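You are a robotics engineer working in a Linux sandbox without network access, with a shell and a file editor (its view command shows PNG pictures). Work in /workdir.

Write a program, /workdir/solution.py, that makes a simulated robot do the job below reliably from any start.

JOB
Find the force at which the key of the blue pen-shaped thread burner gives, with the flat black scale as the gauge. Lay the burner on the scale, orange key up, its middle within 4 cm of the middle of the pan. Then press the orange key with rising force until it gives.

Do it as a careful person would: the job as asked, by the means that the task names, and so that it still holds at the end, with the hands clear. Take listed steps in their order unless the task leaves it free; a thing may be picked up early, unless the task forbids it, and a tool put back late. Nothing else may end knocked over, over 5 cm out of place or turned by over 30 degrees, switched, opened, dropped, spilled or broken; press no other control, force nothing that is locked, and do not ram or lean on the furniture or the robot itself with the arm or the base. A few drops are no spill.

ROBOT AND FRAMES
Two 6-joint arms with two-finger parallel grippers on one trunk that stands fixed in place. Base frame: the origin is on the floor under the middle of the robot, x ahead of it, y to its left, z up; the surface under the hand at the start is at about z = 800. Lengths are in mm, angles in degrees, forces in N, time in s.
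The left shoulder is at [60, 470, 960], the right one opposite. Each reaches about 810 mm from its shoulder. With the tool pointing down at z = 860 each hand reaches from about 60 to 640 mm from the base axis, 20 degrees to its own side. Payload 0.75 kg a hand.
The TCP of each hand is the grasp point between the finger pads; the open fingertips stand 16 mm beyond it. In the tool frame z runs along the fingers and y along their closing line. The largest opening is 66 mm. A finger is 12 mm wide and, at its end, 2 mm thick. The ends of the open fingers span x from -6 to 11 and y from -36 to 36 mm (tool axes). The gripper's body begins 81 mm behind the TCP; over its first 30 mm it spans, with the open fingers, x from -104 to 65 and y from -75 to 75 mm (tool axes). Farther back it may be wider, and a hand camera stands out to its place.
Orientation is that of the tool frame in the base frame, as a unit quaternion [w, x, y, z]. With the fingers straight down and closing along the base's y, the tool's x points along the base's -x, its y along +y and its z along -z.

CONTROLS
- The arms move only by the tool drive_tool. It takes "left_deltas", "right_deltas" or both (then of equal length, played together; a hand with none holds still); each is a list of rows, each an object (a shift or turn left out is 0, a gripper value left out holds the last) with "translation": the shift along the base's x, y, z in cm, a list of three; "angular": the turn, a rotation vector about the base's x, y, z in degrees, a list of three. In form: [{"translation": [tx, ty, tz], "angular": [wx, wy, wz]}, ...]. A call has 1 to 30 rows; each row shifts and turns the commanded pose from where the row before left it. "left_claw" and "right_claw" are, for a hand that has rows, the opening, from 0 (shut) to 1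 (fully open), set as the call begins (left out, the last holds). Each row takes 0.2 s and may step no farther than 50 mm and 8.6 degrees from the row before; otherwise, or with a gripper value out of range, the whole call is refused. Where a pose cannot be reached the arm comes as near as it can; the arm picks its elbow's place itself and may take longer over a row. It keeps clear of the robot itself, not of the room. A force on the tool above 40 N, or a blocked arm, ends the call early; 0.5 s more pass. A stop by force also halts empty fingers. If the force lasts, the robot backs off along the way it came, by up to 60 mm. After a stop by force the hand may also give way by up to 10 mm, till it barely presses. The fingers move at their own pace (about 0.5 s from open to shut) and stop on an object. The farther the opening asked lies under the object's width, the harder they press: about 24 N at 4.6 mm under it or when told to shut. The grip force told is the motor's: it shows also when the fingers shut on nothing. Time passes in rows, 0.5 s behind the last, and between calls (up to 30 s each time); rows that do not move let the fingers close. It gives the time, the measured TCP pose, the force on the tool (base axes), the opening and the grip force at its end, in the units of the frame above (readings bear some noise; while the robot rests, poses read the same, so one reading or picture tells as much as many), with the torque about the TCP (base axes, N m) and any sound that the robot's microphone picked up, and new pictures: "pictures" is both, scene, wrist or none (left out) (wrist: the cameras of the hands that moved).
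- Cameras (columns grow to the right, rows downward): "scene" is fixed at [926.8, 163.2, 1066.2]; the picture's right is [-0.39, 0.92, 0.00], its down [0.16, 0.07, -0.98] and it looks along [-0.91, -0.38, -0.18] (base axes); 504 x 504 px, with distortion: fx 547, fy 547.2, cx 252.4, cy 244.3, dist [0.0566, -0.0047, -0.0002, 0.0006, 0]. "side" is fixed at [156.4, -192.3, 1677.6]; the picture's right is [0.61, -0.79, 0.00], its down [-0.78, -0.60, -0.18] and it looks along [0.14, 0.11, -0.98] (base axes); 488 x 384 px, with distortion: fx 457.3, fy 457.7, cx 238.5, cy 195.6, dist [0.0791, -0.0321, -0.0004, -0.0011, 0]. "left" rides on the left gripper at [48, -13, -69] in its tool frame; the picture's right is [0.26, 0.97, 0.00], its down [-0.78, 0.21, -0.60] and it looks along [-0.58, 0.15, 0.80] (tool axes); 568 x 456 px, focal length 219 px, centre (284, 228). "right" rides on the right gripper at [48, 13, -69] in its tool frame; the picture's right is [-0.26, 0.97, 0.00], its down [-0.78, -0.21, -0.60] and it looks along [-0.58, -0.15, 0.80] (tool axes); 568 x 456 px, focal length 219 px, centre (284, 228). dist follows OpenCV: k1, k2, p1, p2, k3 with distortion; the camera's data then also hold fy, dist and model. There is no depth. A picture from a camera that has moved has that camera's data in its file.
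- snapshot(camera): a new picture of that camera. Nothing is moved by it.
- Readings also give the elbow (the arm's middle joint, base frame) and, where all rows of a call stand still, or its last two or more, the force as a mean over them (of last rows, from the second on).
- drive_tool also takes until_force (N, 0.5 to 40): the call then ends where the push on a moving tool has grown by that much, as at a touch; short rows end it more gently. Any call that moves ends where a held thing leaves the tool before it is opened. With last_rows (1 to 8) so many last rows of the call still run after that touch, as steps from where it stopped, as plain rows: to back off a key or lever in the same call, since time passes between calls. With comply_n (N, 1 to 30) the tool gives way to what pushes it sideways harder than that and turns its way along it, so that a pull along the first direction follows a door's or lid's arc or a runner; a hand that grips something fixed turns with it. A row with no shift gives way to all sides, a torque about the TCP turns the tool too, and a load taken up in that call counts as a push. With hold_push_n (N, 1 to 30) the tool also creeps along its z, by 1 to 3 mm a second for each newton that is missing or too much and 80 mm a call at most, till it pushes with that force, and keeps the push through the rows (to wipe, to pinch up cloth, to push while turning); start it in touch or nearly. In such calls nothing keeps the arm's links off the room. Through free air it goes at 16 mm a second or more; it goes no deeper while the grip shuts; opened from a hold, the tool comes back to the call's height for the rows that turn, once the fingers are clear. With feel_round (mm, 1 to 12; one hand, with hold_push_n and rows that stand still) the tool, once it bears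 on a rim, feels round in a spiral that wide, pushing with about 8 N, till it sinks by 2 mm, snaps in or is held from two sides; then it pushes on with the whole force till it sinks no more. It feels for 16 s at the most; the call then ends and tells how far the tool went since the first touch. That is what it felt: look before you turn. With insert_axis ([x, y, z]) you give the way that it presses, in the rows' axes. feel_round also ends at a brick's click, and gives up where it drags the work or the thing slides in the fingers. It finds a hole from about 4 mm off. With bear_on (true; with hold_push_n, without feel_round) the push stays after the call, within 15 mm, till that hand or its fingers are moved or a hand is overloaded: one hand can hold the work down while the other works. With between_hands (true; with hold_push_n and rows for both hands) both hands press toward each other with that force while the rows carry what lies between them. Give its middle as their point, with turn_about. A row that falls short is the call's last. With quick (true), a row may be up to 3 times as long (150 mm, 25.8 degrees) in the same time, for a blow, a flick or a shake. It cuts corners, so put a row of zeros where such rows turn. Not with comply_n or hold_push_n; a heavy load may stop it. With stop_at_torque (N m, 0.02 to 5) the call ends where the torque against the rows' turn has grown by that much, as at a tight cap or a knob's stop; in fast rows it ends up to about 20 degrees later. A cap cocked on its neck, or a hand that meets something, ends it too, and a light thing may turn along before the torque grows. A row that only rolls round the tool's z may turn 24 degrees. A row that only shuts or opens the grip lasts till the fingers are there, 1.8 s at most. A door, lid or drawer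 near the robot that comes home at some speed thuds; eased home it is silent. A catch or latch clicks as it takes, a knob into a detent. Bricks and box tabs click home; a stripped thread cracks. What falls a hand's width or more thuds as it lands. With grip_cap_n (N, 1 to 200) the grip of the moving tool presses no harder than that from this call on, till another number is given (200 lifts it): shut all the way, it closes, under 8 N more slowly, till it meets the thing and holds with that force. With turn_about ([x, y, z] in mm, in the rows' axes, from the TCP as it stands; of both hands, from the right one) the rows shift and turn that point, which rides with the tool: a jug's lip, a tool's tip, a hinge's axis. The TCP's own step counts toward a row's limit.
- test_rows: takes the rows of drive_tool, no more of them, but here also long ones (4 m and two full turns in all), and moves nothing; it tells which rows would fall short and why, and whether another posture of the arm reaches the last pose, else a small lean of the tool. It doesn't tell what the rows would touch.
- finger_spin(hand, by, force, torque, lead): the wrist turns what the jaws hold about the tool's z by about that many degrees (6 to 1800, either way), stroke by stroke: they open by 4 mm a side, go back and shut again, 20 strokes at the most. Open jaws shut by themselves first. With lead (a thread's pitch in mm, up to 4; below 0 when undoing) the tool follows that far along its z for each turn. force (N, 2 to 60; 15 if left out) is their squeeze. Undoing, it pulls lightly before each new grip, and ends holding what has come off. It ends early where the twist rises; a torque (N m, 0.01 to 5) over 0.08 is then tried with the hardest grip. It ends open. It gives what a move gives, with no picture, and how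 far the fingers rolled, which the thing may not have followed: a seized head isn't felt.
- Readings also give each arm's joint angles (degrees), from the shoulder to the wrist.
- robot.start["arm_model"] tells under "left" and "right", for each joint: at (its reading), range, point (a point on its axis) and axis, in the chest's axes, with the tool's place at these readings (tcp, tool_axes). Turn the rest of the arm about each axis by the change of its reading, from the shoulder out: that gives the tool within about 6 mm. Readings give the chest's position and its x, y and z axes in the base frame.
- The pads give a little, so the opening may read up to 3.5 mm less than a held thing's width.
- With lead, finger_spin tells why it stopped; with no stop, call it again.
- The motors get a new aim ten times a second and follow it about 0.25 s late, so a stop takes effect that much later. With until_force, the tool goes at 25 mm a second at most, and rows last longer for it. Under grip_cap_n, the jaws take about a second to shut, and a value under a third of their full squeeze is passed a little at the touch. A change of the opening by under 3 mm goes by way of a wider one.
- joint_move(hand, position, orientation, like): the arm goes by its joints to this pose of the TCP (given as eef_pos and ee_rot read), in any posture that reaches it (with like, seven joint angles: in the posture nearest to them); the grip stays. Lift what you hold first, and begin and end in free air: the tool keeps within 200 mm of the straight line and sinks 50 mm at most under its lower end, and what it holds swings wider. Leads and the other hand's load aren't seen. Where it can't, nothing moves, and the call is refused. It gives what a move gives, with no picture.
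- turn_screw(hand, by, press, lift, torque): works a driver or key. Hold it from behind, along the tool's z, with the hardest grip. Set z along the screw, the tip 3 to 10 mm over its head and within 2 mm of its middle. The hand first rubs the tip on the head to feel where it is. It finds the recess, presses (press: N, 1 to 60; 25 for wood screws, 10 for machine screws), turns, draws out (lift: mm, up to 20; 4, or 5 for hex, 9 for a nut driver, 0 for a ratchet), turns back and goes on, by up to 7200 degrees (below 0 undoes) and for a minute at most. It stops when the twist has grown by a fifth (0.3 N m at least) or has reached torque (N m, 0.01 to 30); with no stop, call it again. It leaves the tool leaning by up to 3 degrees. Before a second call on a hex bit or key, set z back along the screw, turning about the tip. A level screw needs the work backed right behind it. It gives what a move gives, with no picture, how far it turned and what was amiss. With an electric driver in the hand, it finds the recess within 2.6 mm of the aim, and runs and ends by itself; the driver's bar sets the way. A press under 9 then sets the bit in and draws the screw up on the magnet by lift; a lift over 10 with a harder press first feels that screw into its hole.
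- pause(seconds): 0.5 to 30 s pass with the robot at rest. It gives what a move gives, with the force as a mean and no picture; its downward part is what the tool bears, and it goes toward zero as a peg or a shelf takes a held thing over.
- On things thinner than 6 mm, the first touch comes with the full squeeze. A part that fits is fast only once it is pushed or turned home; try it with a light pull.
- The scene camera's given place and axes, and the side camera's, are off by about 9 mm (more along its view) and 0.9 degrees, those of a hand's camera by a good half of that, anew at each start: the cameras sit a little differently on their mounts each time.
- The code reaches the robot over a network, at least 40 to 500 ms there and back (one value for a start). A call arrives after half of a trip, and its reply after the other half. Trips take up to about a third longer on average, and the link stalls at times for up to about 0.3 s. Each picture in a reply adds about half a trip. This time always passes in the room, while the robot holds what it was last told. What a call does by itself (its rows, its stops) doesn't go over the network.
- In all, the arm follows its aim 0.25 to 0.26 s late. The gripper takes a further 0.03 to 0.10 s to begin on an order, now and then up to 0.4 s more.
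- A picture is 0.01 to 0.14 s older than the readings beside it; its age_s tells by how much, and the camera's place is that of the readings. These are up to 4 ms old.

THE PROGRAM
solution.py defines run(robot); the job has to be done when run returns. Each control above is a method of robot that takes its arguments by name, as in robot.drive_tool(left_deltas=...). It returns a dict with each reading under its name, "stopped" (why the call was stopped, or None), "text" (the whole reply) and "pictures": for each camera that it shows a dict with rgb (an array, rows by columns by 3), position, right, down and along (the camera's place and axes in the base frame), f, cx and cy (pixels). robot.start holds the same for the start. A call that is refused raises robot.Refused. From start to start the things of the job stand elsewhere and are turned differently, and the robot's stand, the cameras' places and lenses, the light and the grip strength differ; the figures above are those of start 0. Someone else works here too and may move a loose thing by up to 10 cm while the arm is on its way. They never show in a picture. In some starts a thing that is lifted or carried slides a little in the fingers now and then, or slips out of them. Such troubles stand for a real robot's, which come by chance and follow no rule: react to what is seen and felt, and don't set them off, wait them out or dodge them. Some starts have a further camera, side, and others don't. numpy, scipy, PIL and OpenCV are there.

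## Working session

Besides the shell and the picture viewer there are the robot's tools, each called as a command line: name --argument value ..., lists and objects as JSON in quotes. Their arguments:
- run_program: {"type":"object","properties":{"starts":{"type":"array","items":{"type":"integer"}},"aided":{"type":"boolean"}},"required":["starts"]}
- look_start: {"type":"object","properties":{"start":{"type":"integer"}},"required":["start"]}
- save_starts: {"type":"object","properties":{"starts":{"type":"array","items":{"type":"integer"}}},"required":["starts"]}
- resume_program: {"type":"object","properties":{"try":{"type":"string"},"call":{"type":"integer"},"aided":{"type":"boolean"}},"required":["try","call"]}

Start 0 reads:
time_s: 0.0
left_eef_pos: [352.0, 35.2, 967.7]
left_ee_rot: [-0.004, 0.001, 1.0, 0.007]
left_force: [-0.1, 0.4, 0.2]
left_moment: [0.02, 0.05, 0.01]
left_finger_gap: 66.0
left_grip_force: 0.0
left_joint angles: [56.1, 36.7, 0.0, 52.8, 0.0, 91.4, 56.0]
left_elbow: [187.0, 282.0, 1165.3]
right_eef_pos: [378.8, -340.2, 1089.6]
right_ee_rot: [-0.004, -0.001, 1.0, -0.003]
right_force: [0.3, -1.0, 0.3]
right_moment: [-0.03, 0.04, 0.03]
right_finger_gap: 66.0
right_grip_force: 0.0
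right_joint angles: [22.2, -2.3, 0.0, 87.1, 0.0, 95.8, 22.1]
right_elbow: [103.9, -452.0, 1262.1]
chest position: [-0.1, -0.0, 960.0]
chest axes: [[1.0, -0.0002, 0.0], [0.0002, 1.0, 0.0], [0.0, 0.0, 1.0]]
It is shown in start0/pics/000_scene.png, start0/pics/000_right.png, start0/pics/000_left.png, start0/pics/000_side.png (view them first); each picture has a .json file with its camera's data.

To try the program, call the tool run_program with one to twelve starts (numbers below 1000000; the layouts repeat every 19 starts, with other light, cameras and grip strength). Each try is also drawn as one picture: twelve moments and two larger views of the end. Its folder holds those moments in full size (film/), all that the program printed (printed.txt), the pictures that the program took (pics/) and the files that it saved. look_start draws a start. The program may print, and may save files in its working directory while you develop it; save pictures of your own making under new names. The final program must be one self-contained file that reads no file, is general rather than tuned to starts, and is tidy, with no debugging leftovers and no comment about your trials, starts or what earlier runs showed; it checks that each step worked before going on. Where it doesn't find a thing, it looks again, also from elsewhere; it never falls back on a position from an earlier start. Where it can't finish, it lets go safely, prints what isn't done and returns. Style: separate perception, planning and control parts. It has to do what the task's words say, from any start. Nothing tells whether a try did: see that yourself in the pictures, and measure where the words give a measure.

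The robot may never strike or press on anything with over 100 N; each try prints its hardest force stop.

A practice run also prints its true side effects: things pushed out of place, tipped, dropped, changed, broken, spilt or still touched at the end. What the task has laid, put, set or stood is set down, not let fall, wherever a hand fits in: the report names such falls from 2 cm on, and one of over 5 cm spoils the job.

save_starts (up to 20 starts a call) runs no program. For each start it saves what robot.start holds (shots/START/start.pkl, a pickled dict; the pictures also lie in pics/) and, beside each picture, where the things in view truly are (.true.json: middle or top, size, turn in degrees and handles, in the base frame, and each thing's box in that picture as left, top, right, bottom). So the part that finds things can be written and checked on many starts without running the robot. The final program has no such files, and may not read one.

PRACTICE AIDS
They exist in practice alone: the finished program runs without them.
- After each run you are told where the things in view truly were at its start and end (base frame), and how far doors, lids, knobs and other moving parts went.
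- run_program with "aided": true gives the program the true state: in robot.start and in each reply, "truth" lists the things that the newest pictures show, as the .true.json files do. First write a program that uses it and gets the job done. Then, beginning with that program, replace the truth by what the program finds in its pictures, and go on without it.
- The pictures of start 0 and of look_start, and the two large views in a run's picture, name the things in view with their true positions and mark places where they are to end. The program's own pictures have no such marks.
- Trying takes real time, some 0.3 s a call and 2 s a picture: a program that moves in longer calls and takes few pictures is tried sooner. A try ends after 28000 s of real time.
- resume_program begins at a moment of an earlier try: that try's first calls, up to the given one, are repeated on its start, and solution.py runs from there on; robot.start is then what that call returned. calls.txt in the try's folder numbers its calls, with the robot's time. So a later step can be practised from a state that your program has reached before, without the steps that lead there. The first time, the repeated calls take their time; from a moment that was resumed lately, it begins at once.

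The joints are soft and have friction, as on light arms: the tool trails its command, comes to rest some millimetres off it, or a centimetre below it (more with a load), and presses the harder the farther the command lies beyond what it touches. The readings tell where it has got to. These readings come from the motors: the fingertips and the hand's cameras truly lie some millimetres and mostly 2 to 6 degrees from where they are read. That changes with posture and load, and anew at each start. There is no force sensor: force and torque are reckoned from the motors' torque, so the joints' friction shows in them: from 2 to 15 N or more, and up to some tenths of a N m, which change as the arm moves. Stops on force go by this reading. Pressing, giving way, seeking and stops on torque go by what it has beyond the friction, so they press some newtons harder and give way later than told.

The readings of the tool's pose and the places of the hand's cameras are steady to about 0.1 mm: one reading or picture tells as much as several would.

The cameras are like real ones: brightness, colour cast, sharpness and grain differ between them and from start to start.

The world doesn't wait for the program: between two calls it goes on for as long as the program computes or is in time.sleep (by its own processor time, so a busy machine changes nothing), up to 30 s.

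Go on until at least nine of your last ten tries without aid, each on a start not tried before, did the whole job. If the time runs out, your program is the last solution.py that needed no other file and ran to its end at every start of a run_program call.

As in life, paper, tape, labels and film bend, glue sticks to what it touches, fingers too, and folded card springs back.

```bash
cd /workdir; ls -laR . | head -50; cat start0/pics/*.json; nproc; free -g; python3 -c "import cv2, scipy, numpy; print(cv2.__version__, scipy.__version__, numpy.__version__)"
```

```text
.:
total 16
drwxr-xr-x  4 agent agent 4096 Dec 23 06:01 .
drwxr-xr-x 22 root  root  4096 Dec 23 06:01 ..
drwxr-xr-x  2 agent agent 4096 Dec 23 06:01 pics
drwxr-xr-x  3 agent agent 4096 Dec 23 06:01 start0

./pics:
total 8
drwxr-xr-x 2 agent agent 4096 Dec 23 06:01 .
drwxr-xr-x 4 agent agent 4096 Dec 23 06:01 ..

./start0:
total 12
drwxr-xr-x 3 agent agent 4096 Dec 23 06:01 .
drwxr-xr-x 4 agent agent 4096 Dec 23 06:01 ..
drwxr-xr-x 2 agent agent 4096 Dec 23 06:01 pics

./start0/pics:
total 1400
drwxr-xr-x 2 agent agent   4096 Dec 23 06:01 .
drwxr-xr-x 3 agent agent   4096 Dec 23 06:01 ..
-rw-r--r-- 1 agent agent    194 Jan  1  1970 000_left.json
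-rw-r--r-- 1 agent agent 379430 Jan  1  1970 000_left.png
-rw-r--r-- 1 agent agent    198 Jan  1  1970 000_right.json
-rw-r--r-- 1 agent agent 367151 Jan  1  1970 000_right.png
-rw-r--r-- 1 agent agent    273 Jan  1  1970 000_scene.json
-rw-r--r-- 1 agent agent 383183 Jan  1  1970 000_scene.png
-rw-r--r-- 1 agent agent    275 Jan  1  1970 000_side.json
-rw-r--r-- 1 agent agent 271392 Jan  1  1970 000_side.png
{"position": [305.7, 22.3, 1037.6], "right": [-0.2542, 0.967, 0.0153], "down": [0.7809, 0.1959, 0.5932], "along": [0.5706, 0.1628, -0.8049], "f": 219.4, "cx": 284.0, "cy": 228.0, "age_s": 0.094}{"position": [330.8, -327.5, 1160.1], "right": [0.2549, 0.9669, -0.0065], "down": [0.781, -0.2019, 0.5909], "along": [0.5701, -0.1558, -0.8067], "f": 219.4, "cx": 284.0, "cy": 228.0, "age_s": 0.094}{"position": [926.8, 163.2, 1066.2], "right": [-0.3853, 0.9228, 0.0], "down": [0.1645, 0.0687, -0.984], "along": [-0.908, -0.3792, -0.1783], "f": 547.0, "cx": 252.4, "cy": 244.3, "fy": 547.2, "dist": [0.0566, -0.0047, -0.0002, 0.0006, 0], "model": "radial", "age_s": 0.105}{"position": [156.4, -192.3, 1677.6], "right": [0.6079, -0.7941, 0.0], "down": [-0.7807, -0.5976, -0.1826], "along": [0.145, 0.111, -0.9832], "f": 457.3, "cx": 238.5, "cy": 195.6, "fy": 457.7, "dist": [0.0791, -0.0321, -0.0004, -0.0011, 0], "model": "radial", "age_s": 0.096}2
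               total        used        free      shared  buff/cache   available
Mem:               3           0           3           0           0           3
Swap:              0           0           0
4.12.0 1.16.1 2.3.5
```

View /workdir/start0/pics/000_scene.png

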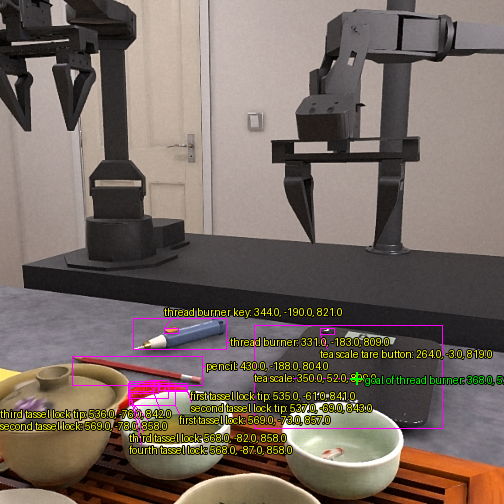

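View /workdir/start0/pics/000_right.png

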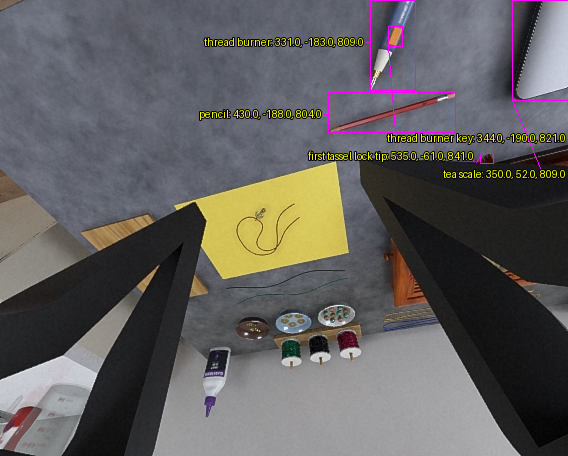

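View /workdir/start0/pics/000_left.png

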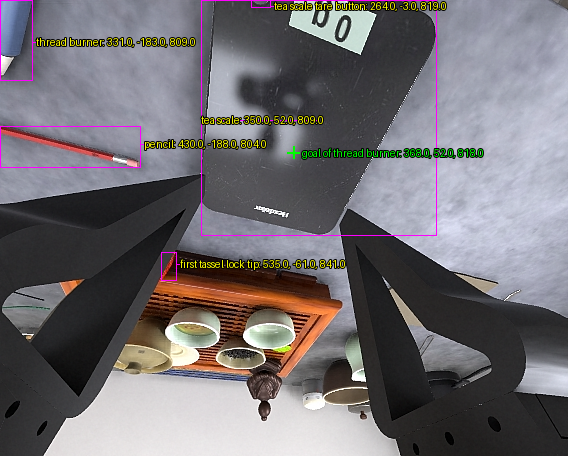

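View /workdir/start0/pics/000_side.png

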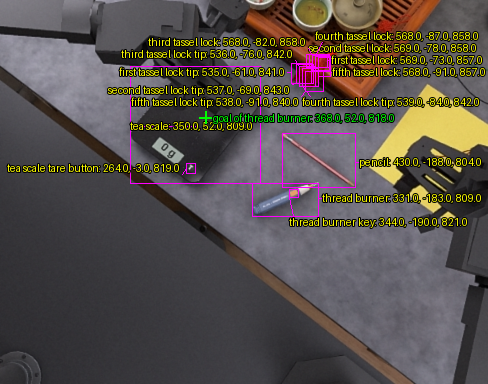

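save_starts --starts '[0,1,2,3,4,5,6,7,8,9,10,11,12,13,14,15,16,17,18]'

```text
shots/0: start.pkl, pics/000_scene.true.json, pics/000_right.true.json, pics/000_left.true.json, pics/000_side.true.json
shots/1: start.pkl, pics/000_scene.true.json, pics/000_right.true.json, pics/000_left.true.json, pics/000_side.true.json
shots/2: start.pkl, pics/000_scene.true.json, pics/000_right.true.json, pics/000_left.true.json, pics/000_side.true.json
shots/3: start.pkl, pics/000_scene.true.json, pics/000_right.true.json, pics/000_left.true.json, pics/000_side.true.json
shots/4: start.pkl, pics/000_scene.true.json, pics/000_right.true.json, pics/000_left.true.json, pics/000_side.true.json
shots/5: start.pkl, pics/000_scene.true.json, pics/000_right.true.json, pics/000_left.true.json, pics/000_side.true.json
shots/6: start.pkl, pics/000_scene.true.json, pics/000_right.true.json, pics/000_left.true.json, pics/000_side.true.json
shots/7: start.pkl, pics/000_scene.true.json, pics/000_right.true.json, pics/000_left.true.json, pics/000_side.true.json
shots/8: start.pkl, pics/000_scene.true.json, pics/000_right.true.json, pics/000_left.true.json, pics/000_side.true.json
shots/9: start.pkl, pics/000_scene.true.json, pics/000_right.true.json, pics/000_left.true.json, pics/000_side.true.json
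shots/10: start.pkl, pics/000_scene.true.json, pics/000_right.true.json, pics/000_left.true.json, pics/000_side.true.json
shots/11: start.pkl, pics/000_scene.true.json, pics/000_right.true.json, pics/000_left.true.json, pics/000_side.true.json
shots/12: start.pkl, pics/000_scene.true.json, pics/000_right.true.json, pics/000_left.true.json, pics/000_side.true.json
shots/13: start.pkl, pics/000_scene.true.json, pics/000_right.true.json, pics/000_left.true.json, pics/000_side.true.json
shots/14: start.pkl, pics/000_scene.true.json, pics/000_right.true.json, pics/000_left.true.json, pics/000_side.true.json
shots/15: start.pkl, pics/000_scene.true.json, pics/000_right.true.json, pics/000_left.true.json, pics/000_side.true.json
shots/16: start.pkl, pics/000_scene.true.json, pics/000_right.true.json, pics/000_left.true.json, pics/000_side.true.json
shots/17: start.pkl, pics/000_scene.true.json, pics/000_right.true.json, pics/000_left.true.json, pics/000_side.true.json
shots/18: start.pkl, pics/000_scene.true.json, pics/000_right.true.json, pics/000_left.true.json, pics/000_side.true.json
```

```bash
cd /workdir; ls shots/0 shots/0/pics; cat shots/0/pics/000_scene.true.json; echo; cat shots/0/pics/000_left.true.json; echo; python3 -c "
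import pickle
s=pickle.load(open('shots/0/start.pkl','rb'))
for k,v in s.items():
    if k=='pictures':
        for c,p in v.items(): print(c,{a:(b.shape if a=='rgb' else b) for a,b in p.items()})
    else: print(k,repr(v))
"
```

```text
shots/0:
pics
start.pkl

shots/0/pics:
000_left.json
000_left.png
000_left.true.json
000_right.json
000_right.png
000_right.true.json
000_scene.json
000_scene.png
000_scene.true.json
000_side.json
000_side.png
000_side.true.json
{"time_s": 0.0, "things": [{"name": "thread burner", "centre": [331.0, -183.0, 809.0], "size": [139.0, 19.0, 19.0], "yaw": -29.0, "tilt": 0, "foot_top_z": [800.0, 819.0], "box": [133, 318, 226, 349]}, {"name": "tea scale pan", "top": [368.0, 52.0, 818.0], "size": [146.0, 140.0], "yaw": -90.0}, {"name": "thread burner key", "centre": [344.0, -190.0, 821.0], "moves": "slides", "axis": [0.0, 0.0, -1.0], "now": -0.0, "shut_open": [0.0, 2.0], "box": [164, 328, 178, 333]}, {"name": "tea scale", "centre": [350.0, 52.0, 809.0], "size": [170.0, 220.0, 18.0], "yaw": -90.0, "tilt": 0, "foot_top_z": [800.0, 818.0], "box": [254, 325, 442, 428]}, {"name": "tea scale tare button", "centre": [264.0, -3.0, 819.0], "handles": [[264.0, -3.0, 821.0]], "moves": "slides", "axis": [0.0, 0.0, -1.0], "now": -0.0, "shut_open": [0.0, 2.0], "box": [320, 328, 334, 334]}, {"name": "first tassel lock tip", "centre": [535.0, -61.0, 841.0], "moves": "turns", "axis": [-0.45, -0.89, 0.0], "pivot": [555.0, -66.0, 856.0], "now": 1.1, "shut_open": [-80.0, 80.0], "box": [165, 386, 186, 391]}, {"name": "second tassel lock tip", "centre": [537.0, -69.0, 843.0], "moves": "turns", "axis": [-0.36, -0.93, 0.0], "pivot": [556.0, -73.0, 858.0], "now": 0.1, "shut_open": [-80.0, 80.0], "box": [159, 383, 187, 390]}, {"name": "third tassel lock tip", "centre": [536.0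, -76.0, 842.0], "moves": "turns", "axis": [-0.26, -0.97, 0.0], "pivot": [555.0, -79.0, 857.0], "now": 0.1, "shut_open": [-80.0, 80.0], "box": [150, 380, 168, 383]}, {"name": "fourth tassel lock tip", "centre": [539.0, -84.0, 842.0], "moves": "turns", "axis": [-0.14, -0.99, 0.0], "pivot": [555.0, -85.0, 857.0], "now": 0.0, "shut_open": [-80.0, 80.0]}, {"name": "fifth tassel lock tip", "centre": [538.0, -91.0, 840.0], "moves": "turns", "axis": [-0.01, -1.0, 0.0], "pivot": [554.0, -92.0, 855.0], "now": 0.0, "shut_open": [-80.0, 80.0]}, {"name": "first tassel lock", "centre": [569.0, -73.0, 857.0], "moves": "turns", "axis": [-0.45, -0.89, 0.0], "pivot": [590.0, -83.0, 859.0], "now": -0.1, "shut_open": [-80.0, 80.0], "box": [129, 386, 175, 405]}, {"name": "second tassel lock", "centre": [569.0, -78.0, 858.0], "moves": "turns", "axis": [-0.36, -0.93, 0.0], "pivot": [590.0, -86.0, 860.0], "now": -0.1, "shut_open": [-80.0, 80.0], "box": [128, 383, 168, 398]}, {"name": "third tassel lock", "centre": [568.0, -82.0, 858.0], "moves": "turns", "axis": [-0.26, -0.97, 0.0], "pivot": [589.0, -88.0, 859.0], "now": -0.1, "shut_open": [-80.0, 80.0], "box": [129, 381, 158, 393]}, {"name": "fourth tassel lock", "centre": [568.0, -87.0, 858.0], "moves": "turns", "axis": [-0.14, -0.99, 0.0], "pivot": [588.0, -90.0, 859.0], "now": -0.1, "shut_open": [-80.0, 80.0], "box": [129, 381, 154, 391]}, {"name": "fifth tassel lock", "centre": [568.0, -91.0, 857.0], "moves": "turns", "axis": [-0.01, -1.0, 0.0], "pivot": [588.0, -92.0, 859.0], "now": -0.1, "shut_open": [-80.0, 80.0]}, {"name": "pencil", "centre": [430.0, -188.0, 804.0], "size": [172.0, 8.0, 8.0], "yaw": -90.0, "tilt": 0, "foot_top_z": [800.0, 808.0], "box": [72, 356, 202, 385]}]}
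{"time_s": 0.0, "things": [{"name": "thread burner", "centre": [331.0, -183.0, 809.0], "size": [139.0, 19.0, 19.0], "yaw": -29.0, "tilt": 0, "foot_top_z": [800.0, 819.0], "box": [0, 0, 32, 80]}, {"name": "tea scale pan", "top": [368.0, 52.0, 818.0], "size": [146.0, 140.0], "yaw": -90.0}, {"name": "thread burner key", "centre": [344.0, -190.0, 821.0], "moves": "slides", "axis": [0.0, 0.0, -1.0], "now": -0.0, "shut_open": [0.0, 2.0]}, {"name": "tea scale", "centre": [350.0, 52.0, 809.0], "size": [170.0, 220.0, 18.0], "yaw": -90.0, "tilt": 0, "foot_top_z": [800.0, 818.0], "box": [201, 0, 436, 235]}, {"name": "tea scale tare button", "centre": [264.0, -3.0, 819.0], "handles": [[264.0, -3.0, 821.0]], "moves": "slides", "axis": [0.0, 0.0, -1.0], "now": -0.0, "shut_open": [0.0, 2.0], "box": [251, 0, 270, 7]}, {"name": "first tassel lock tip", "centre": [535.0, -61.0, 841.0], "moves": "turns", "axis": [-0.45, -0.89, 0.0], "pivot": [555.0, -66.0, 856.0], "now": 1.1, "shut_open": [-80.0, 80.0], "box": [161, 252, 176, 280]}, {"name": "second tassel lock tip", "centre": [537.0, -69.0, 843.0], "moves": "turns", "axis": [-0.36, -0.93, 0.0], "pivot": [556.0, -73.0, 858.0], "now": 0.1, "shut_open": [-80.0, 80.0]}, {"name": "third tassel lock tip", "centre": [536.0, -76.0, 842.0], "moves": "turns", "axis": [-0.26, -0.97, 0.0], "pivot": [555.0, -79.0, 857.0], "now": 0.1, "shut_open": [-80.0, 80.0]}, {"name": "fourth tassel lock tip", "centre": [539.0, -84.0, 842.0], "moves": "turns", "axis": [-0.14, -0.99, 0.0], "pivot": [555.0, -85.0, 857.0], "now": 0.0, "shut_open": [-80.0, 80.0]}, {"name": "fifth tassel lock tip", "centre": [538.0, -91.0, 840.0], "moves": "turns", "axis": [-0.01, -1.0, 0.0], "pivot": [554.0, -92.0, 855.0], "now": 0.0, "shut_open": [-80.0, 80.0]}, {"name": "first tassel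 lock", "centre": [569.0, -73.0, 857.0], "moves": "turns", "axis": [-0.45, -0.89, 0.0], "pivot": [590.0, -83.0, 859.0], "now": -0.1, "shut_open": [-80.0, 80.0]}, {"name": "second tassel lock", "centre": [569.0, -78.0, 858.0], "moves": "turns", "axis": [-0.36, -0.93, 0.0], "pivot": [590.0, -86.0, 860.0], "now": -0.1, "shut_open": [-80.0, 80.0]}, {"name": "third tassel lock", "centre": [568.0, -82.0, 858.0], "moves": "turns", "axis": [-0.26, -0.97, 0.0], "pivot": [589.0, -88.0, 859.0], "now": -0.1, "shut_open": [-80.0, 80.0]}, {"name": "fourth tassel lock", "centre": [568.0, -87.0, 858.0], "moves": "turns", "axis": [-0.14, -0.99, 0.0], "pivot": [588.0, -90.0, 859.0], "now": -0.1, "shut_open": [-80.0, 80.0]}, {"name": "fifth tassel lock", "centre": [568.0, -91.0, 857.0], "moves": "turns", "axis": [-0.01, -1.0, 0.0], "pivot": [588.0, -92.0, 859.0], "now": -0.1, "shut_open": [-80.0, 80.0]}, {"name": "pencil", "centre": [430.0, -188.0, 804.0], "size": [172.0, 8.0, 8.0], "yaw": -90.0, "tilt": 0, "foot_top_z": [800.0, 808.0], "box": [0, 126, 140, 167]}]}
stopped None
text 'time_s: 0.0\nleft_eef_pos: [352.0, 35.2, 967.7]\nleft_ee_rot: [-0.004, 0.001, 1.0, 0.007]\nleft_force: [-0.1, 0.4, 0.2]\nleft_moment: [0.02, 0.05, 0.01]\nleft_finger_gap: 66.0\nleft_grip_force: 0.0\nleft_joint angles: [56.1, 36.7, 0.0, 52.8, 0.0, 91.4, 56.0]\nleft_elbow: [187.0, 282.0, 1165.3]\nright_eef_pos: [378.8, -340.2, 1089.6]\nright_ee_rot: [-0.004, -0.001, 1.0, -0.003]\nright_force: [0.3, -1.0, 0.3]\nright_moment: [-0.03, 0.04, 0.03]\nright_finger_gap: 66.0\nright_grip_force: 0.0\nright_joint angles: [22.2, -2.3, 0.0, 87.1, 0.0, 95.8, 22.1]\nright_elbow: [103.9, -452.0, 1262.1]\nchest position: [-0.1, -0.0, 960.0]\nchest axes: [[1.0, -0.0002, 0.0], [0.0002, 1.0, 0.0], [0.0, 0.0, 1.0]]'
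time_s 0.0
left_eef_pos [352.0, 35.2, 967.7]
left_ee_rot [-0.004, 0.001, 1.0, 0.007]
left_force [-0.1, 0.4, 0.2]
left_moment [0.02, 0.05, 0.01]
left_finger_gap 66.0
left_grip_force 0.0
left_joint angles [56.1, 36.7, 0.0, 52.8, 0.0, 91.4, 56.0]
left_elbow [187.0, 282.0, 1165.3]
right_eef_pos [378.8, -340.2, 1089.6]
right_ee_rot [-0.004, -0.001, 1.0, -0.003]
right_force [0.3, -1.0, 0.3]
right_moment [-0.03, 0.04, 0.03]
right_finger_gap 66.0
right_grip_force 0.0
right_joint angles [22.2, -2.3, 0.0, 87.1, 0.0, 95.8, 22.1]
right_elbow [103.9, -452.0, 1262.1]
chest position [-0.1, -0.0, 960.0]
chest axes [[1.0, -0.0002, 0.0], [0.0002, 1.0, 0.0], [0.0, 0.0, 1.0]]
scene {'position': array([ 926.8,  163.2, 1066.2]), 'right': array([-0.3853,  0.9228,  0.    ]), 'down': array([ 0.1645,  0.0687, -0.984 ]), 'along': array([-0.908 , -0.3792, -0.1783]), 'f': 547.0, 'cx': 252.4, 'cy': 244.3, 'fy': 547.2, 'dist': array([ 0.0566, -0.0047, -0.0002,  0.0006,  0.    ]), 'model': 'radial', 'age_s': 0.105, 'rgb': (504, 504, 3)}
right {'position': array([ 330.8, -327.5, 1160.1]), 'right': array([ 0.2549,  0.9669, -0.0065]), 'down': array([ 0.781 , -0.2019,  0.5909]), 'along': array([ 0.5701, -0.1558, -0.8067]), 'f': 219.4, 'cx': 284.0, 'cy': 228.0, 'age_s': 0.094, 'rgb': (456, 568, 3)}
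left {'position': array([ 305.7,   22.3, 1037.6]), 'right': array([-0.2542,  0.967 ,  0.0153]), 'down': array([0.7809, 0.1959, 0.5932]), 'along': array([ 0.5706,  0.1628, -0.8049]), 'f': 219.4, 'cx': 284.0, 'cy': 228.0, 'age_s': 0.094, 'rgb': (456, 568, 3)}
side {'position': array([ 156.4, -192.3, 1677.6]), 'right': array([ 0.6079, -0.7941,  0.    ]), 'down': array([-0.7807, -0.5976, -0.1826]), 'along': array([ 0.145 ,  0.111 , -0.9832]), 'f': 457.3, 'cx': 238.5, 'cy': 195.6, 'fy': 457.7, 'dist': array([ 0.0791, -0.0321, -0.0004, -0.0011,  0.    ]), 'model': 'radial', 'age_s': 0.096, 'rgb': (384, 488, 3)}
arm_model {'left': {'at': [56.11, 36.7, 0.0, 52.84, -0.01, 91.41, 55.98], 'range': [[-175.0, 175.0], [-104.0, 70.0], [0.0, 0.0], [2.0, 178.0], [-175.0, 175.0], [-105.0, 126.0], [-175.0, 175.0]], 'point': [[60.0, 470.0, -48.1], [60.0, 470.0, 0.0], [60.0, 470.0, 0.0], [186.6, 281.5, 205.0], [298.1, 115.5, 206.6], [353.9, 32.5, 207.4], [352.9, 34.0, 102.7]], 'axis': [[0.0, 0.0, -1.0], [0.8301, 0.5576, 0.0], [0.0, 0.0, 0.0], [0.8301, 0.5576, 0.0], [-0.5576, 0.8301, -0.0081], [0.8301, 0.5576, 0.0002], [0.0091, -0.0139, 0.9999]], 'slides': [False, False, False, False, False, False, False], 'tcp': [352.1, 35.3, 7.7], 'tool_axes': [[-1.0, 0.0014, 0.0083], [0.0015, 0.9999, 0.0139], [-0.0083, 0.0139, -0.9999]]}, 'right': {'at': [22.17, -2.29, 0.0, 87.09, -0.04, 95.8, 22.06], 'range': [[-175.0, 175.0], [-104.0, 70.0], [0.0, 0.0], [2.0, 178.0], [-175.0, 175.0], [-105.0, 126.0], [-175.0, 175.0]], 'point': [[60.0, -470.0, -48.0], [60.0, -470.0, 0.0], [60.0, -470.0, 0.0], [104.0, -452.1, 302.1], [288.5, -376.9, 320.3], [380.7, -339.3, 329.3], [379.7, -339.8, 224.6]], 'axis': [[0.0, 0.0, 1.0], [-0.3774, 0.926, 0.0], [0.0, 0.0, 0.0], [-0.3774, 0.926, 0.0], [0.9222, 0.3759, 0.0906], [-0.3774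, 0.9261, -0.0006], [-0.0095, -0.0046, -0.9999]], 'slides': [False, False, False, False, False, False, False], 'tcp': [378.9, -340.2, 129.6], 'tool_axes': [[-1.0, -0.0012, 0.0087], [-0.0012, 1.0, -0.0046], [-0.0087, -0.0046, -1.0]]}}
```

```bash
cd /workdir; cat > summ.py <<'E'
import pickle,json,glob,sys
import numpy as np, cv2
for i in range(19):
    s=pickle.load(open(f'shots/{i}/start.pkl','rb'))
    th={}
    for f in glob.glob(f'shots/{i}/pics/*.true.json'):
        for t in json.load(open(f))['things']: th[t['name']]=t
    print(i,'L',s['left_eef_pos'],s['left_ee_rot'],'R',s['right_eef_pos'],s['right_ee_rot'],list(s['pictures']), s['chest position'])
    for n,t in th.items():
        if 'tassel' in n: continue
        print('    ',n,t.get('centre',t.get('top')),t.get('size'),t.get('yaw'),t.get('tilt'),t.get('axis',''))
    for c in ('scene','side'):
        if c in s['pictures']:
            p=s['pictures'][c]; print('    cam',c,p['position'],p['along'],p['f'],p['rgb'].shape)
E
python3 summ.py
```

```text
0 L [352.0, 35.2, 967.7] [-0.004, 0.001, 1.0, 0.007] R [378.8, -340.2, 1089.6] [-0.004, -0.001, 1.0, -0.003] ['scene', 'right', 'left', 'side'] [-0.1, -0.0, 960.0]
     thread burner [331.0, -183.0, 809.0] [139.0, 19.0, 19.0] -29.0 0 
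     tea scale pan [368.0, 52.0, 818.0] [146.0, 140.0] -90.0 None 
     thread burner key [344.0, -190.0, 821.0] None None None [0.0, 0.0, -1.0]
     tea scale [350.0, 52.0, 809.0] [170.0, 220.0, 18.0] -90.0 0 
     tea scale tare button [264.0, -3.0, 819.0] None None None [0.0, 0.0, -1.0]
     pencil [430.0, -188.0, 804.0] [172.0, 8.0, 8.0] -90.0 0 
    cam scene [ 926.8  163.2 1066.2] [-0.908  -0.3792 -0.1783] 547.0 (504, 504, 3)
    cam side [ 156.4 -192.3 1677.6] [ 0.145   0.111  -0.9832] 457.3 (384, 488, 3)
1 L [338.7, 103.4, 998.4] [-0.002, 0.0, 1.0, 0.005] R [321.9, -146.8, 1049.8] [-0.003, 0.0, 1.0, -0.005] ['scene', 'right', 'left', 'side'] [-0.1, 0.0, 959.9]
     thread burner [396.0, -77.0, 809.0] [139.0, 19.0, 19.0] -58.0 0 
     tea scale pan [415.0, 100.0, 818.0] [146.0, 140.0] -90.0 None 
     thread burner key [403.0, -90.0, 821.0] None None None [0.0, 0.0, -1.0]
     tea scale tare button [311.0, 45.0, 819.0] None None None [0.0, 0.0, -1.0]
     tea scale [397.0, 100.0, 809.0] [170.0, 220.0, 18.0] -90.0 0 
     pencil [477.0, -140.0, 804.0] [172.0, 8.0, 8.0] -90.0 0 
     tea cup [610.0, 95.0, 866.0] [76.0, 76.0, 33.0] -90.0 0 
    cam scene [ 611.1 -567.4 1163.6] [-0.4475  0.8222 -0.3519] 687.0 (504, 504, 3)
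    cam side [ 464.6   19.3 1630.7] [-0.2474 -0.018  -0.9688] 514.7 (384, 488, 3)
2 L [286.0, -47.0, 967.3] [-0.003, 0.001, 1.0, 0.007] R [323.3, -347.9, 1092.5] [-0.004, -0.001, 1.0, -0.003] ['scene', 'right', 'left', 'side'] [-0.1, -0.2, 960.2]
     thread burner [259.0, -354.0, 809.0] [139.0, 19.0, 19.0] 177.0 0 
     tea scale pan [368.0, -37.0, 818.0] [146.0, 140.0] -90.0 None 
     thread burner key [245.0, -353.0, 821.0] None None None [0.0, 0.0, -1.0]
     tea scale tare button [264.0, -92.0, 819.0] None None None [0.0, 0.0, -1.0]
     tea scale [350.0, -37.0, 809.0] [170.0, 220.0, 18.0] -90.0 0 
     pencil [430.0, -277.0, 804.0] [172.0, 8.0, 8.0] -90.0 0 
    cam scene [ 496.9 -760.2 1221.8] [-0.3492  0.829  -0.4369] 652.1 (504, 504, 3)
    cam side [ 210.3   12.3 2037.1] [ 0.0119 -0.1318 -0.9912] 514.7 (384, 488, 3)
3 L [287.3, -34.5, 966.9] [-0.003, 0.0, 1.0, 0.008] R [325.0, -384.8, 1018.6] [-0.004, -0.001, 1.0, -0.001] ['scene', 'right', 'left', 'side'] [0.0, -0.1, 960.0]
     thread burner [259.0, -347.0, 809.0] [139.0, 19.0, 19.0] 130.0 0 
     tea scale pan [368.0, -40.0, 818.0] [146.0, 140.0] -90.0 None 
     thread burner key [250.0, -336.0, 821.0] None None None [0.0, 0.0, -1.0]
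     tea scale tare button [264.0, -95.0, 819.0] None None None [0.0, 0.0, -1.0]
     tea scale [350.0, -40.0, 809.0] [170.0, 220.0, 18.0] -90.0 0 
     pencil [430.0, -280.0, 804.0] [172.0, 8.0, 8.0] -90.0 0 
     pendant bead [533.0, -414.0, 805.0] None None None [0.79, 0.62, 0.0]
    cam scene [ 705.8  400.4 1177.6] [-0.656  -0.6831 -0.321 ] 626.9 (504, 504, 3)
    cam side [ 183.6 -158.1 1702.5] [ 0.0737  0.0479 -0.9961] 514.7 (384, 488, 3)
4 L [325.9, 138.7, 996.9] [-0.004, 0.001, 1.0, 0.005] R [266.5, -114.7, 1077.7] [-0.004, -0.001, 1.0, -0.004] ['scene', 'right', 'left', 'side'] [-0.3, -0.0, 960.0]
     thread burner [265.0, -62.0, 809.0] [139.0, 19.0, 19.0] 175.0 0 
     tea scale pan [368.0, 141.0, 818.0] [146.0, 140.0] -90.0 None 
     thread burner key [250.0, -61.0, 821.0] None None None [0.0, 0.0, -1.0]
     tea scale [350.0, 141.0, 809.0] [170.0, 220.0, 18.0] -90.0 0 
     tea scale tare button [264.0, 86.0, 819.0] None None None [0.0, 0.0, -1.0]
     tea cup [610.0, 95.0, 866.0] [76.0, 76.0, 33.0] -90.0 0 
     pencil [430.0, -99.0, 804.0] [172.0, 8.0, 8.0] -90.0 0 
    cam scene [ 875.9  -56.3 1192.3] [-0.9083  0.132  -0.3969] 687.0 (504, 504, 3)
    cam side [  69.3  -22.4 1646.2] [ 0.1452  0.0299 -0.9889] 514.7 (384, 488, 3)
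5 L [284.1, 58.7, 1065.5] [-0.003, 0.001, 1.0, 0.007] R [310.9, -169.3, 1064.7] [-0.004, -0.001, 1.0, -0.005] ['scene', 'right', 'left', 'side'] [-0.1, -0.1, 960.0]
     thread burner [310.0, -100.0, 809.0] [139.0, 19.0, 19.0] -142.0 0 
     tea scale pan [325.0, 50.0, 818.0] [146.0, 140.0] -90.0 None 
     thread burner key [298.0, -109.0, 821.0] None None None [0.0, 0.0, -1.0]
     tea scale [307.0, 50.0, 809.0] [170.0, 220.0, 18.0] -90.0 0 
     tea scale tare button [221.0, -5.0, 819.0] None None None [0.0, 0.0, -1.0]
     pencil [387.0, -190.0, 804.0] [172.0, 8.0, 8.0] -90.0 0 
    cam scene [ 538.9  559.6 1106.6] [-0.4774 -0.8441 -0.2443] 687.0 (504, 504, 3)
    cam side [ 8.1700e+01 -2.0000e-01  1.6254e+03] [ 0.204  -0.0456 -0.9779] 514.7 (384, 488, 3)
6 L [353.5, -10.0, 966.5] [-0.004, 0.001, 1.0, 0.008] R [400.3, -424.0, 1013.7] [-0.004, -0.001, 1.0, -0.001] ['scene', 'right', 'left', 'side'] [-0.1, 0.1, 960.1]
     thread burner [279.0, -251.0, 809.0] [139.0, 19.0, 19.0] -49.0 0 
     tea scale pan [368.0, -11.0, 818.0] [146.0, 140.0] -90.0 None 
     thread burner key [289.0, -262.0, 821.0] None None None [0.0, 0.0, -1.0]
     tea scale [350.0, -11.0, 809.0] [170.0, 220.0, 18.0] -90.0 0 
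     tea scale tare button [264.0, -66.0, 819.0] None None None [0.0, 0.0, -1.0]
     filigree pendant [543.0, -426.0, 801.0] [17.0, 17.0, 1.0] -52.0 0 
    cam scene [ 799.3  330.8 1102.4] [-0.7414 -0.631  -0.2285] 501.5 (504, 504, 3)
    cam side [  49.5 -391.6 1649.6] [ 0.2361  0.388  -0.8909] 514.7 (384, 488, 3)
7 L [313.3, 166.1, 1078.8] [-0.003, 0.0, 1.0, 0.005] R [341.0, -94.2, 969.1] [-0.004, 0.0, 1.0, -0.005] ['scene', 'right', 'left', 'side'] [0.1, -0.1, 960.0]
     thread burner [376.0, -50.0, 809.0] [139.0, 19.0, 19.0] 74.0 0 
     tea scale pan [418.0, 186.0, 818.0] [146.0, 140.0] -90.0 None 
     thread burner key [380.0, -36.0, 821.0] None None None [0.0, 0.0, -1.0]
     pencil [480.0, -54.0, 804.0] [172.0, 8.0, 8.0] -90.0 0 
     tea scale tare button [314.0, 131.0, 819.0] None None None [0.0, 0.0, -1.0]
     tea scale [400.0, 186.0, 809.0] [170.0, 220.0, 18.0] -90.0 0 
    cam scene [ 789.8 -389.2 1161.3] [-0.7079  0.6169 -0.3441] 683.2 (504, 504, 3)
    cam side [ 452.9  195.6 1990.4] [-0.1715 -0.1496 -0.9737] 514.7 (384, 488, 3)
8 L [341.0, 97.3, 1044.0] [-0.004, 0.001, 1.0, 0.005] R [362.3, -210.1, 1045.4] [-0.004, -0.001, 1.0, -0.003] ['scene', 'right', 'left', 'side'] [0.0, 0.0, 960.0]
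     thread burner [366.0, -125.0, 809.0] [139.0, 19.0, 19.0] -55.0 0 
     tea scale pan [368.0, 41.0, 818.0] [146.0, 140.0] -90.0 None 
     thread burner key [374.0, -137.0, 821.0] None None None [0.0, 0.0, -1.0]
     tea scale [350.0, 41.0, 809.0] [170.0, 220.0, 18.0] -90.0 0 
     pencil [430.0, -199.0, 804.0] [172.0, 8.0, 8.0] -90.0 0 
     tea scale tare button [264.0, -14.0, 819.0] None None None [0.0, 0.0, -1.0]
    cam scene [ -97.1  516.2 1064.1] [ 0.5401 -0.8242 -0.1701] 687.0 (504, 504, 3)
    cam side [ 1.9490e+02 -2.0000e-01  1.6376e+03] [ 0.1032 -0.04   -0.9939] 514.7 (384, 488, 3)
9 L [287.7, -33.3, 967.2] [-0.004, 0.001, 1.0, 0.008] R [291.0, -355.1, 995.6] [-0.003, -0.001, 1.0, -0.002] ['scene', 'right', 'left', 'side'] [0.1, 0.2, 960.0]
     thread burner [318.0, -291.0, 809.0] [139.0, 19.0, 19.0] 169.0 0 
     tea scale pan [418.0, -126.0, 818.0] [146.0, 140.0] -90.0 None 
     thread burner key [303.0, -288.0, 821.0] None None None [0.0, 0.0, -1.0]
     tea scale tare button [314.0, -181.0, 819.0] None None None [0.0, 0.0, -1.0]
     tea scale [400.0, -126.0, 809.0] [170.0, 220.0, 18.0] -90.0 0 
     pencil [480.0, -366.0, 804.0] [172.0, 8.0, 8.0] -90.0 0 
     craft drawer [468.0, -450.0, 694.0] None None None [-1.0, 0.0, 0.0]
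     pendant bead [583.0, -464.0, 805.0] None None None [0.78, 0.62, 0.0]
    cam scene [-315.4 -454.3 1086. ] [ 0.8839  0.427  -0.1909] 687.0 (504, 504, 3)
    cam side [ 373.5 -169.2 1639.7] [-0.1389 -0.0419 -0.9894] 514.7 (384, 488, 3)
10 L [354.1, -11.0, 970.1] [-0.002, 0.002, 1.0, 0.002] R [397.1, -449.2, 1005.6] [-0.005, -0.001, 1.0, 0.0] ['scene', 'right', 'left', 'side'] [0.3, -0.2, 960.2]
     thread burner [266.0, -263.0, 809.0] [139.0, 19.0, 19.0] -106.0 0 
     tea scale pan [368.0, -5.0, 818.0] [146.0, 140.0] -90.0 None 
     thread burner key [262.0, -277.0, 821.0] None None None [0.0, 0.0, -1.0]
     tea scale [350.0, -5.0, 809.0] [170.0, 220.0, 18.0] -90.0 0 
     tea scale tare button [264.0, -60.0, 819.0] None None None [0.0, 0.0, -1.0]
     pendant bead [533.0, -464.0, 805.0] None None None [0.78, 0.62, 0.0]
     filigree pendant [543.0, -476.0, 801.0] [17.0, 17.0, 1.0] -52.0 0 
    cam scene [ 859.5 -518.3 1244.9] [-0.8047  0.438  -0.4008] 635.2 (504, 504, 3)
    cam side [-146.1 -217.1 2006.7] [ 0.3294  0.0542 -0.9426] 514.7 (384, 488, 3)
11 L [349.0, 60.6, 968.4] [-0.004, 0.001, 1.0, 0.006] R [398.1, -368.9, 1022.2] [-0.005, 0.0, 1.0, -0.001] ['scene', 'right', 'left', 'side'] [0.1, 0.0, 959.9]
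     thread burner [326.0, -191.0, 809.0] [139.0, 19.0, 19.0] 155.0 0 
     tea scale pan [418.0, 23.0, 818.0] [146.0, 140.0] -90.0 None 
     thread burner key [312.0, -185.0, 821.0] None None None [0.0, 0.0, -1.0]
     tea scale [400.0, 23.0, 809.0] [170.0, 220.0, 18.0] -90.0 0 
     tea scale tare button [314.0, -32.0, 819.0] None None None [0.0, 0.0, -1.0]
     pencil [480.0, -217.0, 804.0] [172.0, 8.0, 8.0] -90.0 0 
     filigree pendant [592.0, -426.0, 801.0] [17.0, 17.0, 1.0] -52.0 0 
    cam scene [ 965.9 -222.9 1153.1] [-0.9422  0.0937 -0.3217] 566.4 (504, 504, 3)
    cam side [  28.8 -178.  1630.5] [ 0.3781  0.0881 -0.9216] 490.3 (384, 488, 3)
12 L [351.5, 44.3, 995.9] [-0.003, 0.001, 1.0, 0.006] R [294.1, -197.5, 1098.5] [-0.004, -0.001, 1.0, -0.004] ['scene', 'right', 'left', 'side'] [0.0, -0.1, 959.9]
     thread burner [270.0, -187.0, 809.0] [139.0, 19.0, 19.0] -144.0 0 
     tea scale pan [408.0, 100.0, 818.0] [146.0, 140.0] -90.0 None 
     thread burner key [258.0, -195.0, 821.0] None None None [0.0, 0.0, -1.0]
     tea scale tare button [304.0, 45.0, 819.0] None None None [0.0, 0.0, -1.0]
     tea scale [390.0, 100.0, 809.0] [170.0, 220.0, 18.0] -90.0 0 
     pencil [470.0, -140.0, 804.0] [172.0, 8.0, 8.0] -90.0 0 
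    cam scene [ 923.3 -185.8 1138.4] [-0.9255  0.2235 -0.3059] 687.0 (504, 504, 3)
    cam side [ 326.4  270.1 1980.5] [-0.0791 -0.2701 -0.9596] 514.7 (384, 488, 3)
13 L [282.0, 68.5, 1066.1] [-0.003, 0.0, 1.0, 0.005] R [351.7, -225.7, 997.1] [-0.004, 0.0, 1.0, -0.003] ['scene', 'right', 'left', 'side'] [0.0, -0.2, 960.0]
     thread burner [311.0, -127.0, 809.0] [139.0, 19.0, 19.0] 129.0 0 
     tea scale pan [368.0, 169.0, 818.0] [146.0, 140.0] -90.0 None 
     thread burner key [302.0, -116.0, 821.0] None None None [0.0, 0.0, -1.0]
     tea scale tare button [264.0, 114.0, 819.0] None None None [0.0, 0.0, -1.0]
     pencil [430.0, -71.0, 804.0] [172.0, 8.0, 8.0] -90.0 0 
     tea scale [350.0, 169.0, 809.0] [170.0, 220.0, 18.0] -90.0 0 
    cam scene [ 897.3  263.3 1114.3] [-0.888  -0.3734 -0.2684] 588.8 (504, 504, 3)
    cam side [ 387.4   33.  1663.5] [-0.2223 -0.0498 -0.9737] 484.8 (384, 488, 3)
14 L [350.2, 51.3, 967.7] [-0.004, 0.001, 1.0, 0.007] R [379.4, -284.6, 1010.8] [-0.003, -0.001, 1.0, -0.003] ['scene', 'right', 'left', 'side'] [0.1, -0.0, 960.3]
     thread burner [255.0, -118.0, 809.0] [139.0, 19.0, 19.0] 128.0 0 
     tea scale pan [368.0, 88.0, 818.0] [146.0, 140.0] -90.0 None 
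     thread burner key [246.0, -106.0, 821.0] None None None [0.0, 0.0, -1.0]
     tea scale [350.0, 88.0, 809.0] [170.0, 220.0, 18.0] -90.0 0 
     tea scale tare button [264.0, 33.0, 819.0] None None None [0.0, 0.0, -1.0]
     pencil [430.0, -152.0, 804.0] [172.0, 8.0, 8.0] -90.0 0 
     tea cup [610.0, 45.0, 866.0] [76.0, 76.0, 33.0] -90.0 0 
    cam scene [ 727.9  371.  1208.4] [-0.6797 -0.6077 -0.4108] 564.5 (504, 504, 3)
    cam side [  96.2 -184.7 1657.7] [ 0.1211  0.2358 -0.9642] 514.7 (384, 488, 3)
15 L [331.6, 124.6, 1018.5] [-0.004, 0.001, 1.0, 0.006] R [328.2, -132.1, 999.1] [-0.003, -0.001, 1.0, -0.005] ['scene', 'right', 'left', 'side'] [0.1, 0.0, 960.0]
     thread burner [314.0, -88.0, 809.0] [139.0, 19.0, 19.0] 9.0 0 
     tea scale pan [368.0, 220.0, 818.0] [146.0, 140.0] -90.0 None 
     thread burner key [329.0, -85.0, 821.0] None None None [0.0, 0.0, -1.0]
     tea scale tare button [264.0, 165.0, 819.0] None None None [0.0, 0.0, -1.0]
     tea scale [350.0, 220.0, 809.0] [170.0, 220.0, 18.0] -90.0 0 
     pencil [430.0, -20.0, 804.0] [172.0, 8.0, 8.0] -90.0 0 
    cam scene [ 837.5  400.6 1223.8] [-0.7847 -0.4586 -0.417 ] 687.0 (504, 504, 3)
    cam side [  52.5  101.9 1658.2] [ 0.2774 -0.0799 -0.9574] 514.7 (384, 488, 3)
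16 L [345.7, 77.5, 1008.5] [-0.004, 0.001, 1.0, 0.006] R [303.5, -183.4, 1098.3] [-0.004, -0.001, 1.0, -0.004] ['scene', 'right', 'left', 'side'] [-0.1, -0.2, 960.0]
     thread burner [345.0, -133.0, 809.0] [139.0, 19.0, 19.0] 36.0 0 
     tea scale pan [366.0, 50.0, 818.0] [146.0, 140.0] -90.0 None 
     thread burner key [357.0, -125.0, 821.0] None None None [0.0, 0.0, -1.0]
     tea scale [348.0, 50.0, 809.0] [170.0, 220.0, 18.0] -90.0 0 
     tea scale tare button [262.0, -5.0, 819.0] None None None [0.0, 0.0, -1.0]
     pencil [428.0, -190.0, 804.0] [172.0, 8.0, 8.0] -90.0 0 
     tea cup [685.0, -62.0, 866.0] [75.0, 75.0, 33.0] -90.0 0 
    cam scene [ 881.6 -295.6 1115.6] [-0.8882  0.3698 -0.2728] 687.0 (504, 504, 3)
    cam side [ 375.4 -105.2 1639.5] [-0.1794  0.1151 -0.977 ] 497.0 (384, 488, 3)
17 L [385.7, 161.3, 970.1] [-0.004, 0.0, 1.0, 0.004] R [363.4, -207.0, 1019.3] [-0.004, -0.001, 1.0, -0.004] ['scene', 'right', 'left', 'side'] [-0.2, 0.0, 960.1]
     thread burner [303.0, -91.0, 809.0] [139.0, 19.0, 19.0] -122.0 0 
     tea scale pan [368.0, 163.0, 818.0] [146.0, 140.0] -90.0 None 
     thread burner key [296.0, -104.0, 821.0] None None None [0.0, 0.0, -1.0]
     tea scale [350.0, 163.0, 809.0] [170.0, 220.0, 18.0] -90.0 0 
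     tea scale tare button [264.0, 108.0, 819.0] None None None [0.0, 0.0, -1.0]
     tea cup [610.0, 95.0, 866.0] [76.0, 76.0, 33.0] -90.0 0 
     pencil [430.0, -77.0, 804.0] [172.0, 8.0, 8.0] -90.0 0 
    cam scene [-241.  -488.7 1076. ] [ 0.7166  0.6767 -0.169 ] 618.4 (504, 504, 3)
    cam side [ 172.9  -37.9 1663.9] [ 0.0968  0.0422 -0.9944] 439.0 (384, 488, 3)
18 L [286.9, -45.8, 969.7] [-0.002, 0.001, 1.0, 0.003] R [281.1, -345.4, 1038.1] [-0.003, -0.001, 1.0, -0.001] ['scene', 'right', 'left', 'side'] [0.1, -0.0, 959.9]
     thread burner [269.0, -214.0, 809.0] [139.0, 19.0, 19.0] -102.0 0 
     tea scale pan [368.0, -20.0, 818.0] [146.0, 140.0] -90.0 None 
     thread burner key [266.0, -229.0, 821.0] None None None [0.0, 0.0, -1.0]
     tea scale tare button [264.0, -75.0, 819.0] None None None [0.0, 0.0, -1.0]
     tea scale [350.0, -20.0, 809.0] [170.0, 220.0, 18.0] -90.0 0 
     pencil [430.0, -260.0, 804.0] [172.0, 8.0, 8.0] -90.0 0 
     first charm coin [613.0, -95.0, 852.0] None None None [-0.53, -0.85, 0.0]
    cam scene [-308.8 -459.4 1233.1] [ 0.7873  0.475  -0.3931] 580.6 (504, 504, 3)
    cam side [ 425.5 -109.1 1633.9] [-0.2812  0.0398 -0.9588] 492.0 (384, 488, 3)
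```

```bash
cd /workdir; cat > mont.py <<'E'
import pickle,sys
import numpy as np, cv2
def tile(im,w=500,h=420):
    s=min(w/im.shape[1],h/im.shape[0]); r=cv2.resize(im,None,fx=s,fy=s,interpolation=cv2.INTER_AREA)
    o=np.zeros((h,w,3),np.uint8); o[:r.shape[0],:r.shape[1]]=r; return o
for k in range(0,19,4):
    rows=[]
    for i in range(k,min(k+4,19)):
        s=pickle.load(open(f'shots/{i}/start.pkl','rb'))
        r=[]
        for c in ('scene','side','left','right'):
            t=tile(s['pictures'][c]['rgb'][:,:,::-1]) if c in s['pictures'] else np.zeros((420,500,3),np.uint8)
            cv2.putText(t,f'{i} {c}',(5,20),0,0.7,(0,255,0),2); r.append(t)
        rows.append(np.hstack(r))
    cv2.imwrite(f'pics/m{k}.png',np.vstack(rows))
E
python3 mont.py
```

```text
(no output)
```

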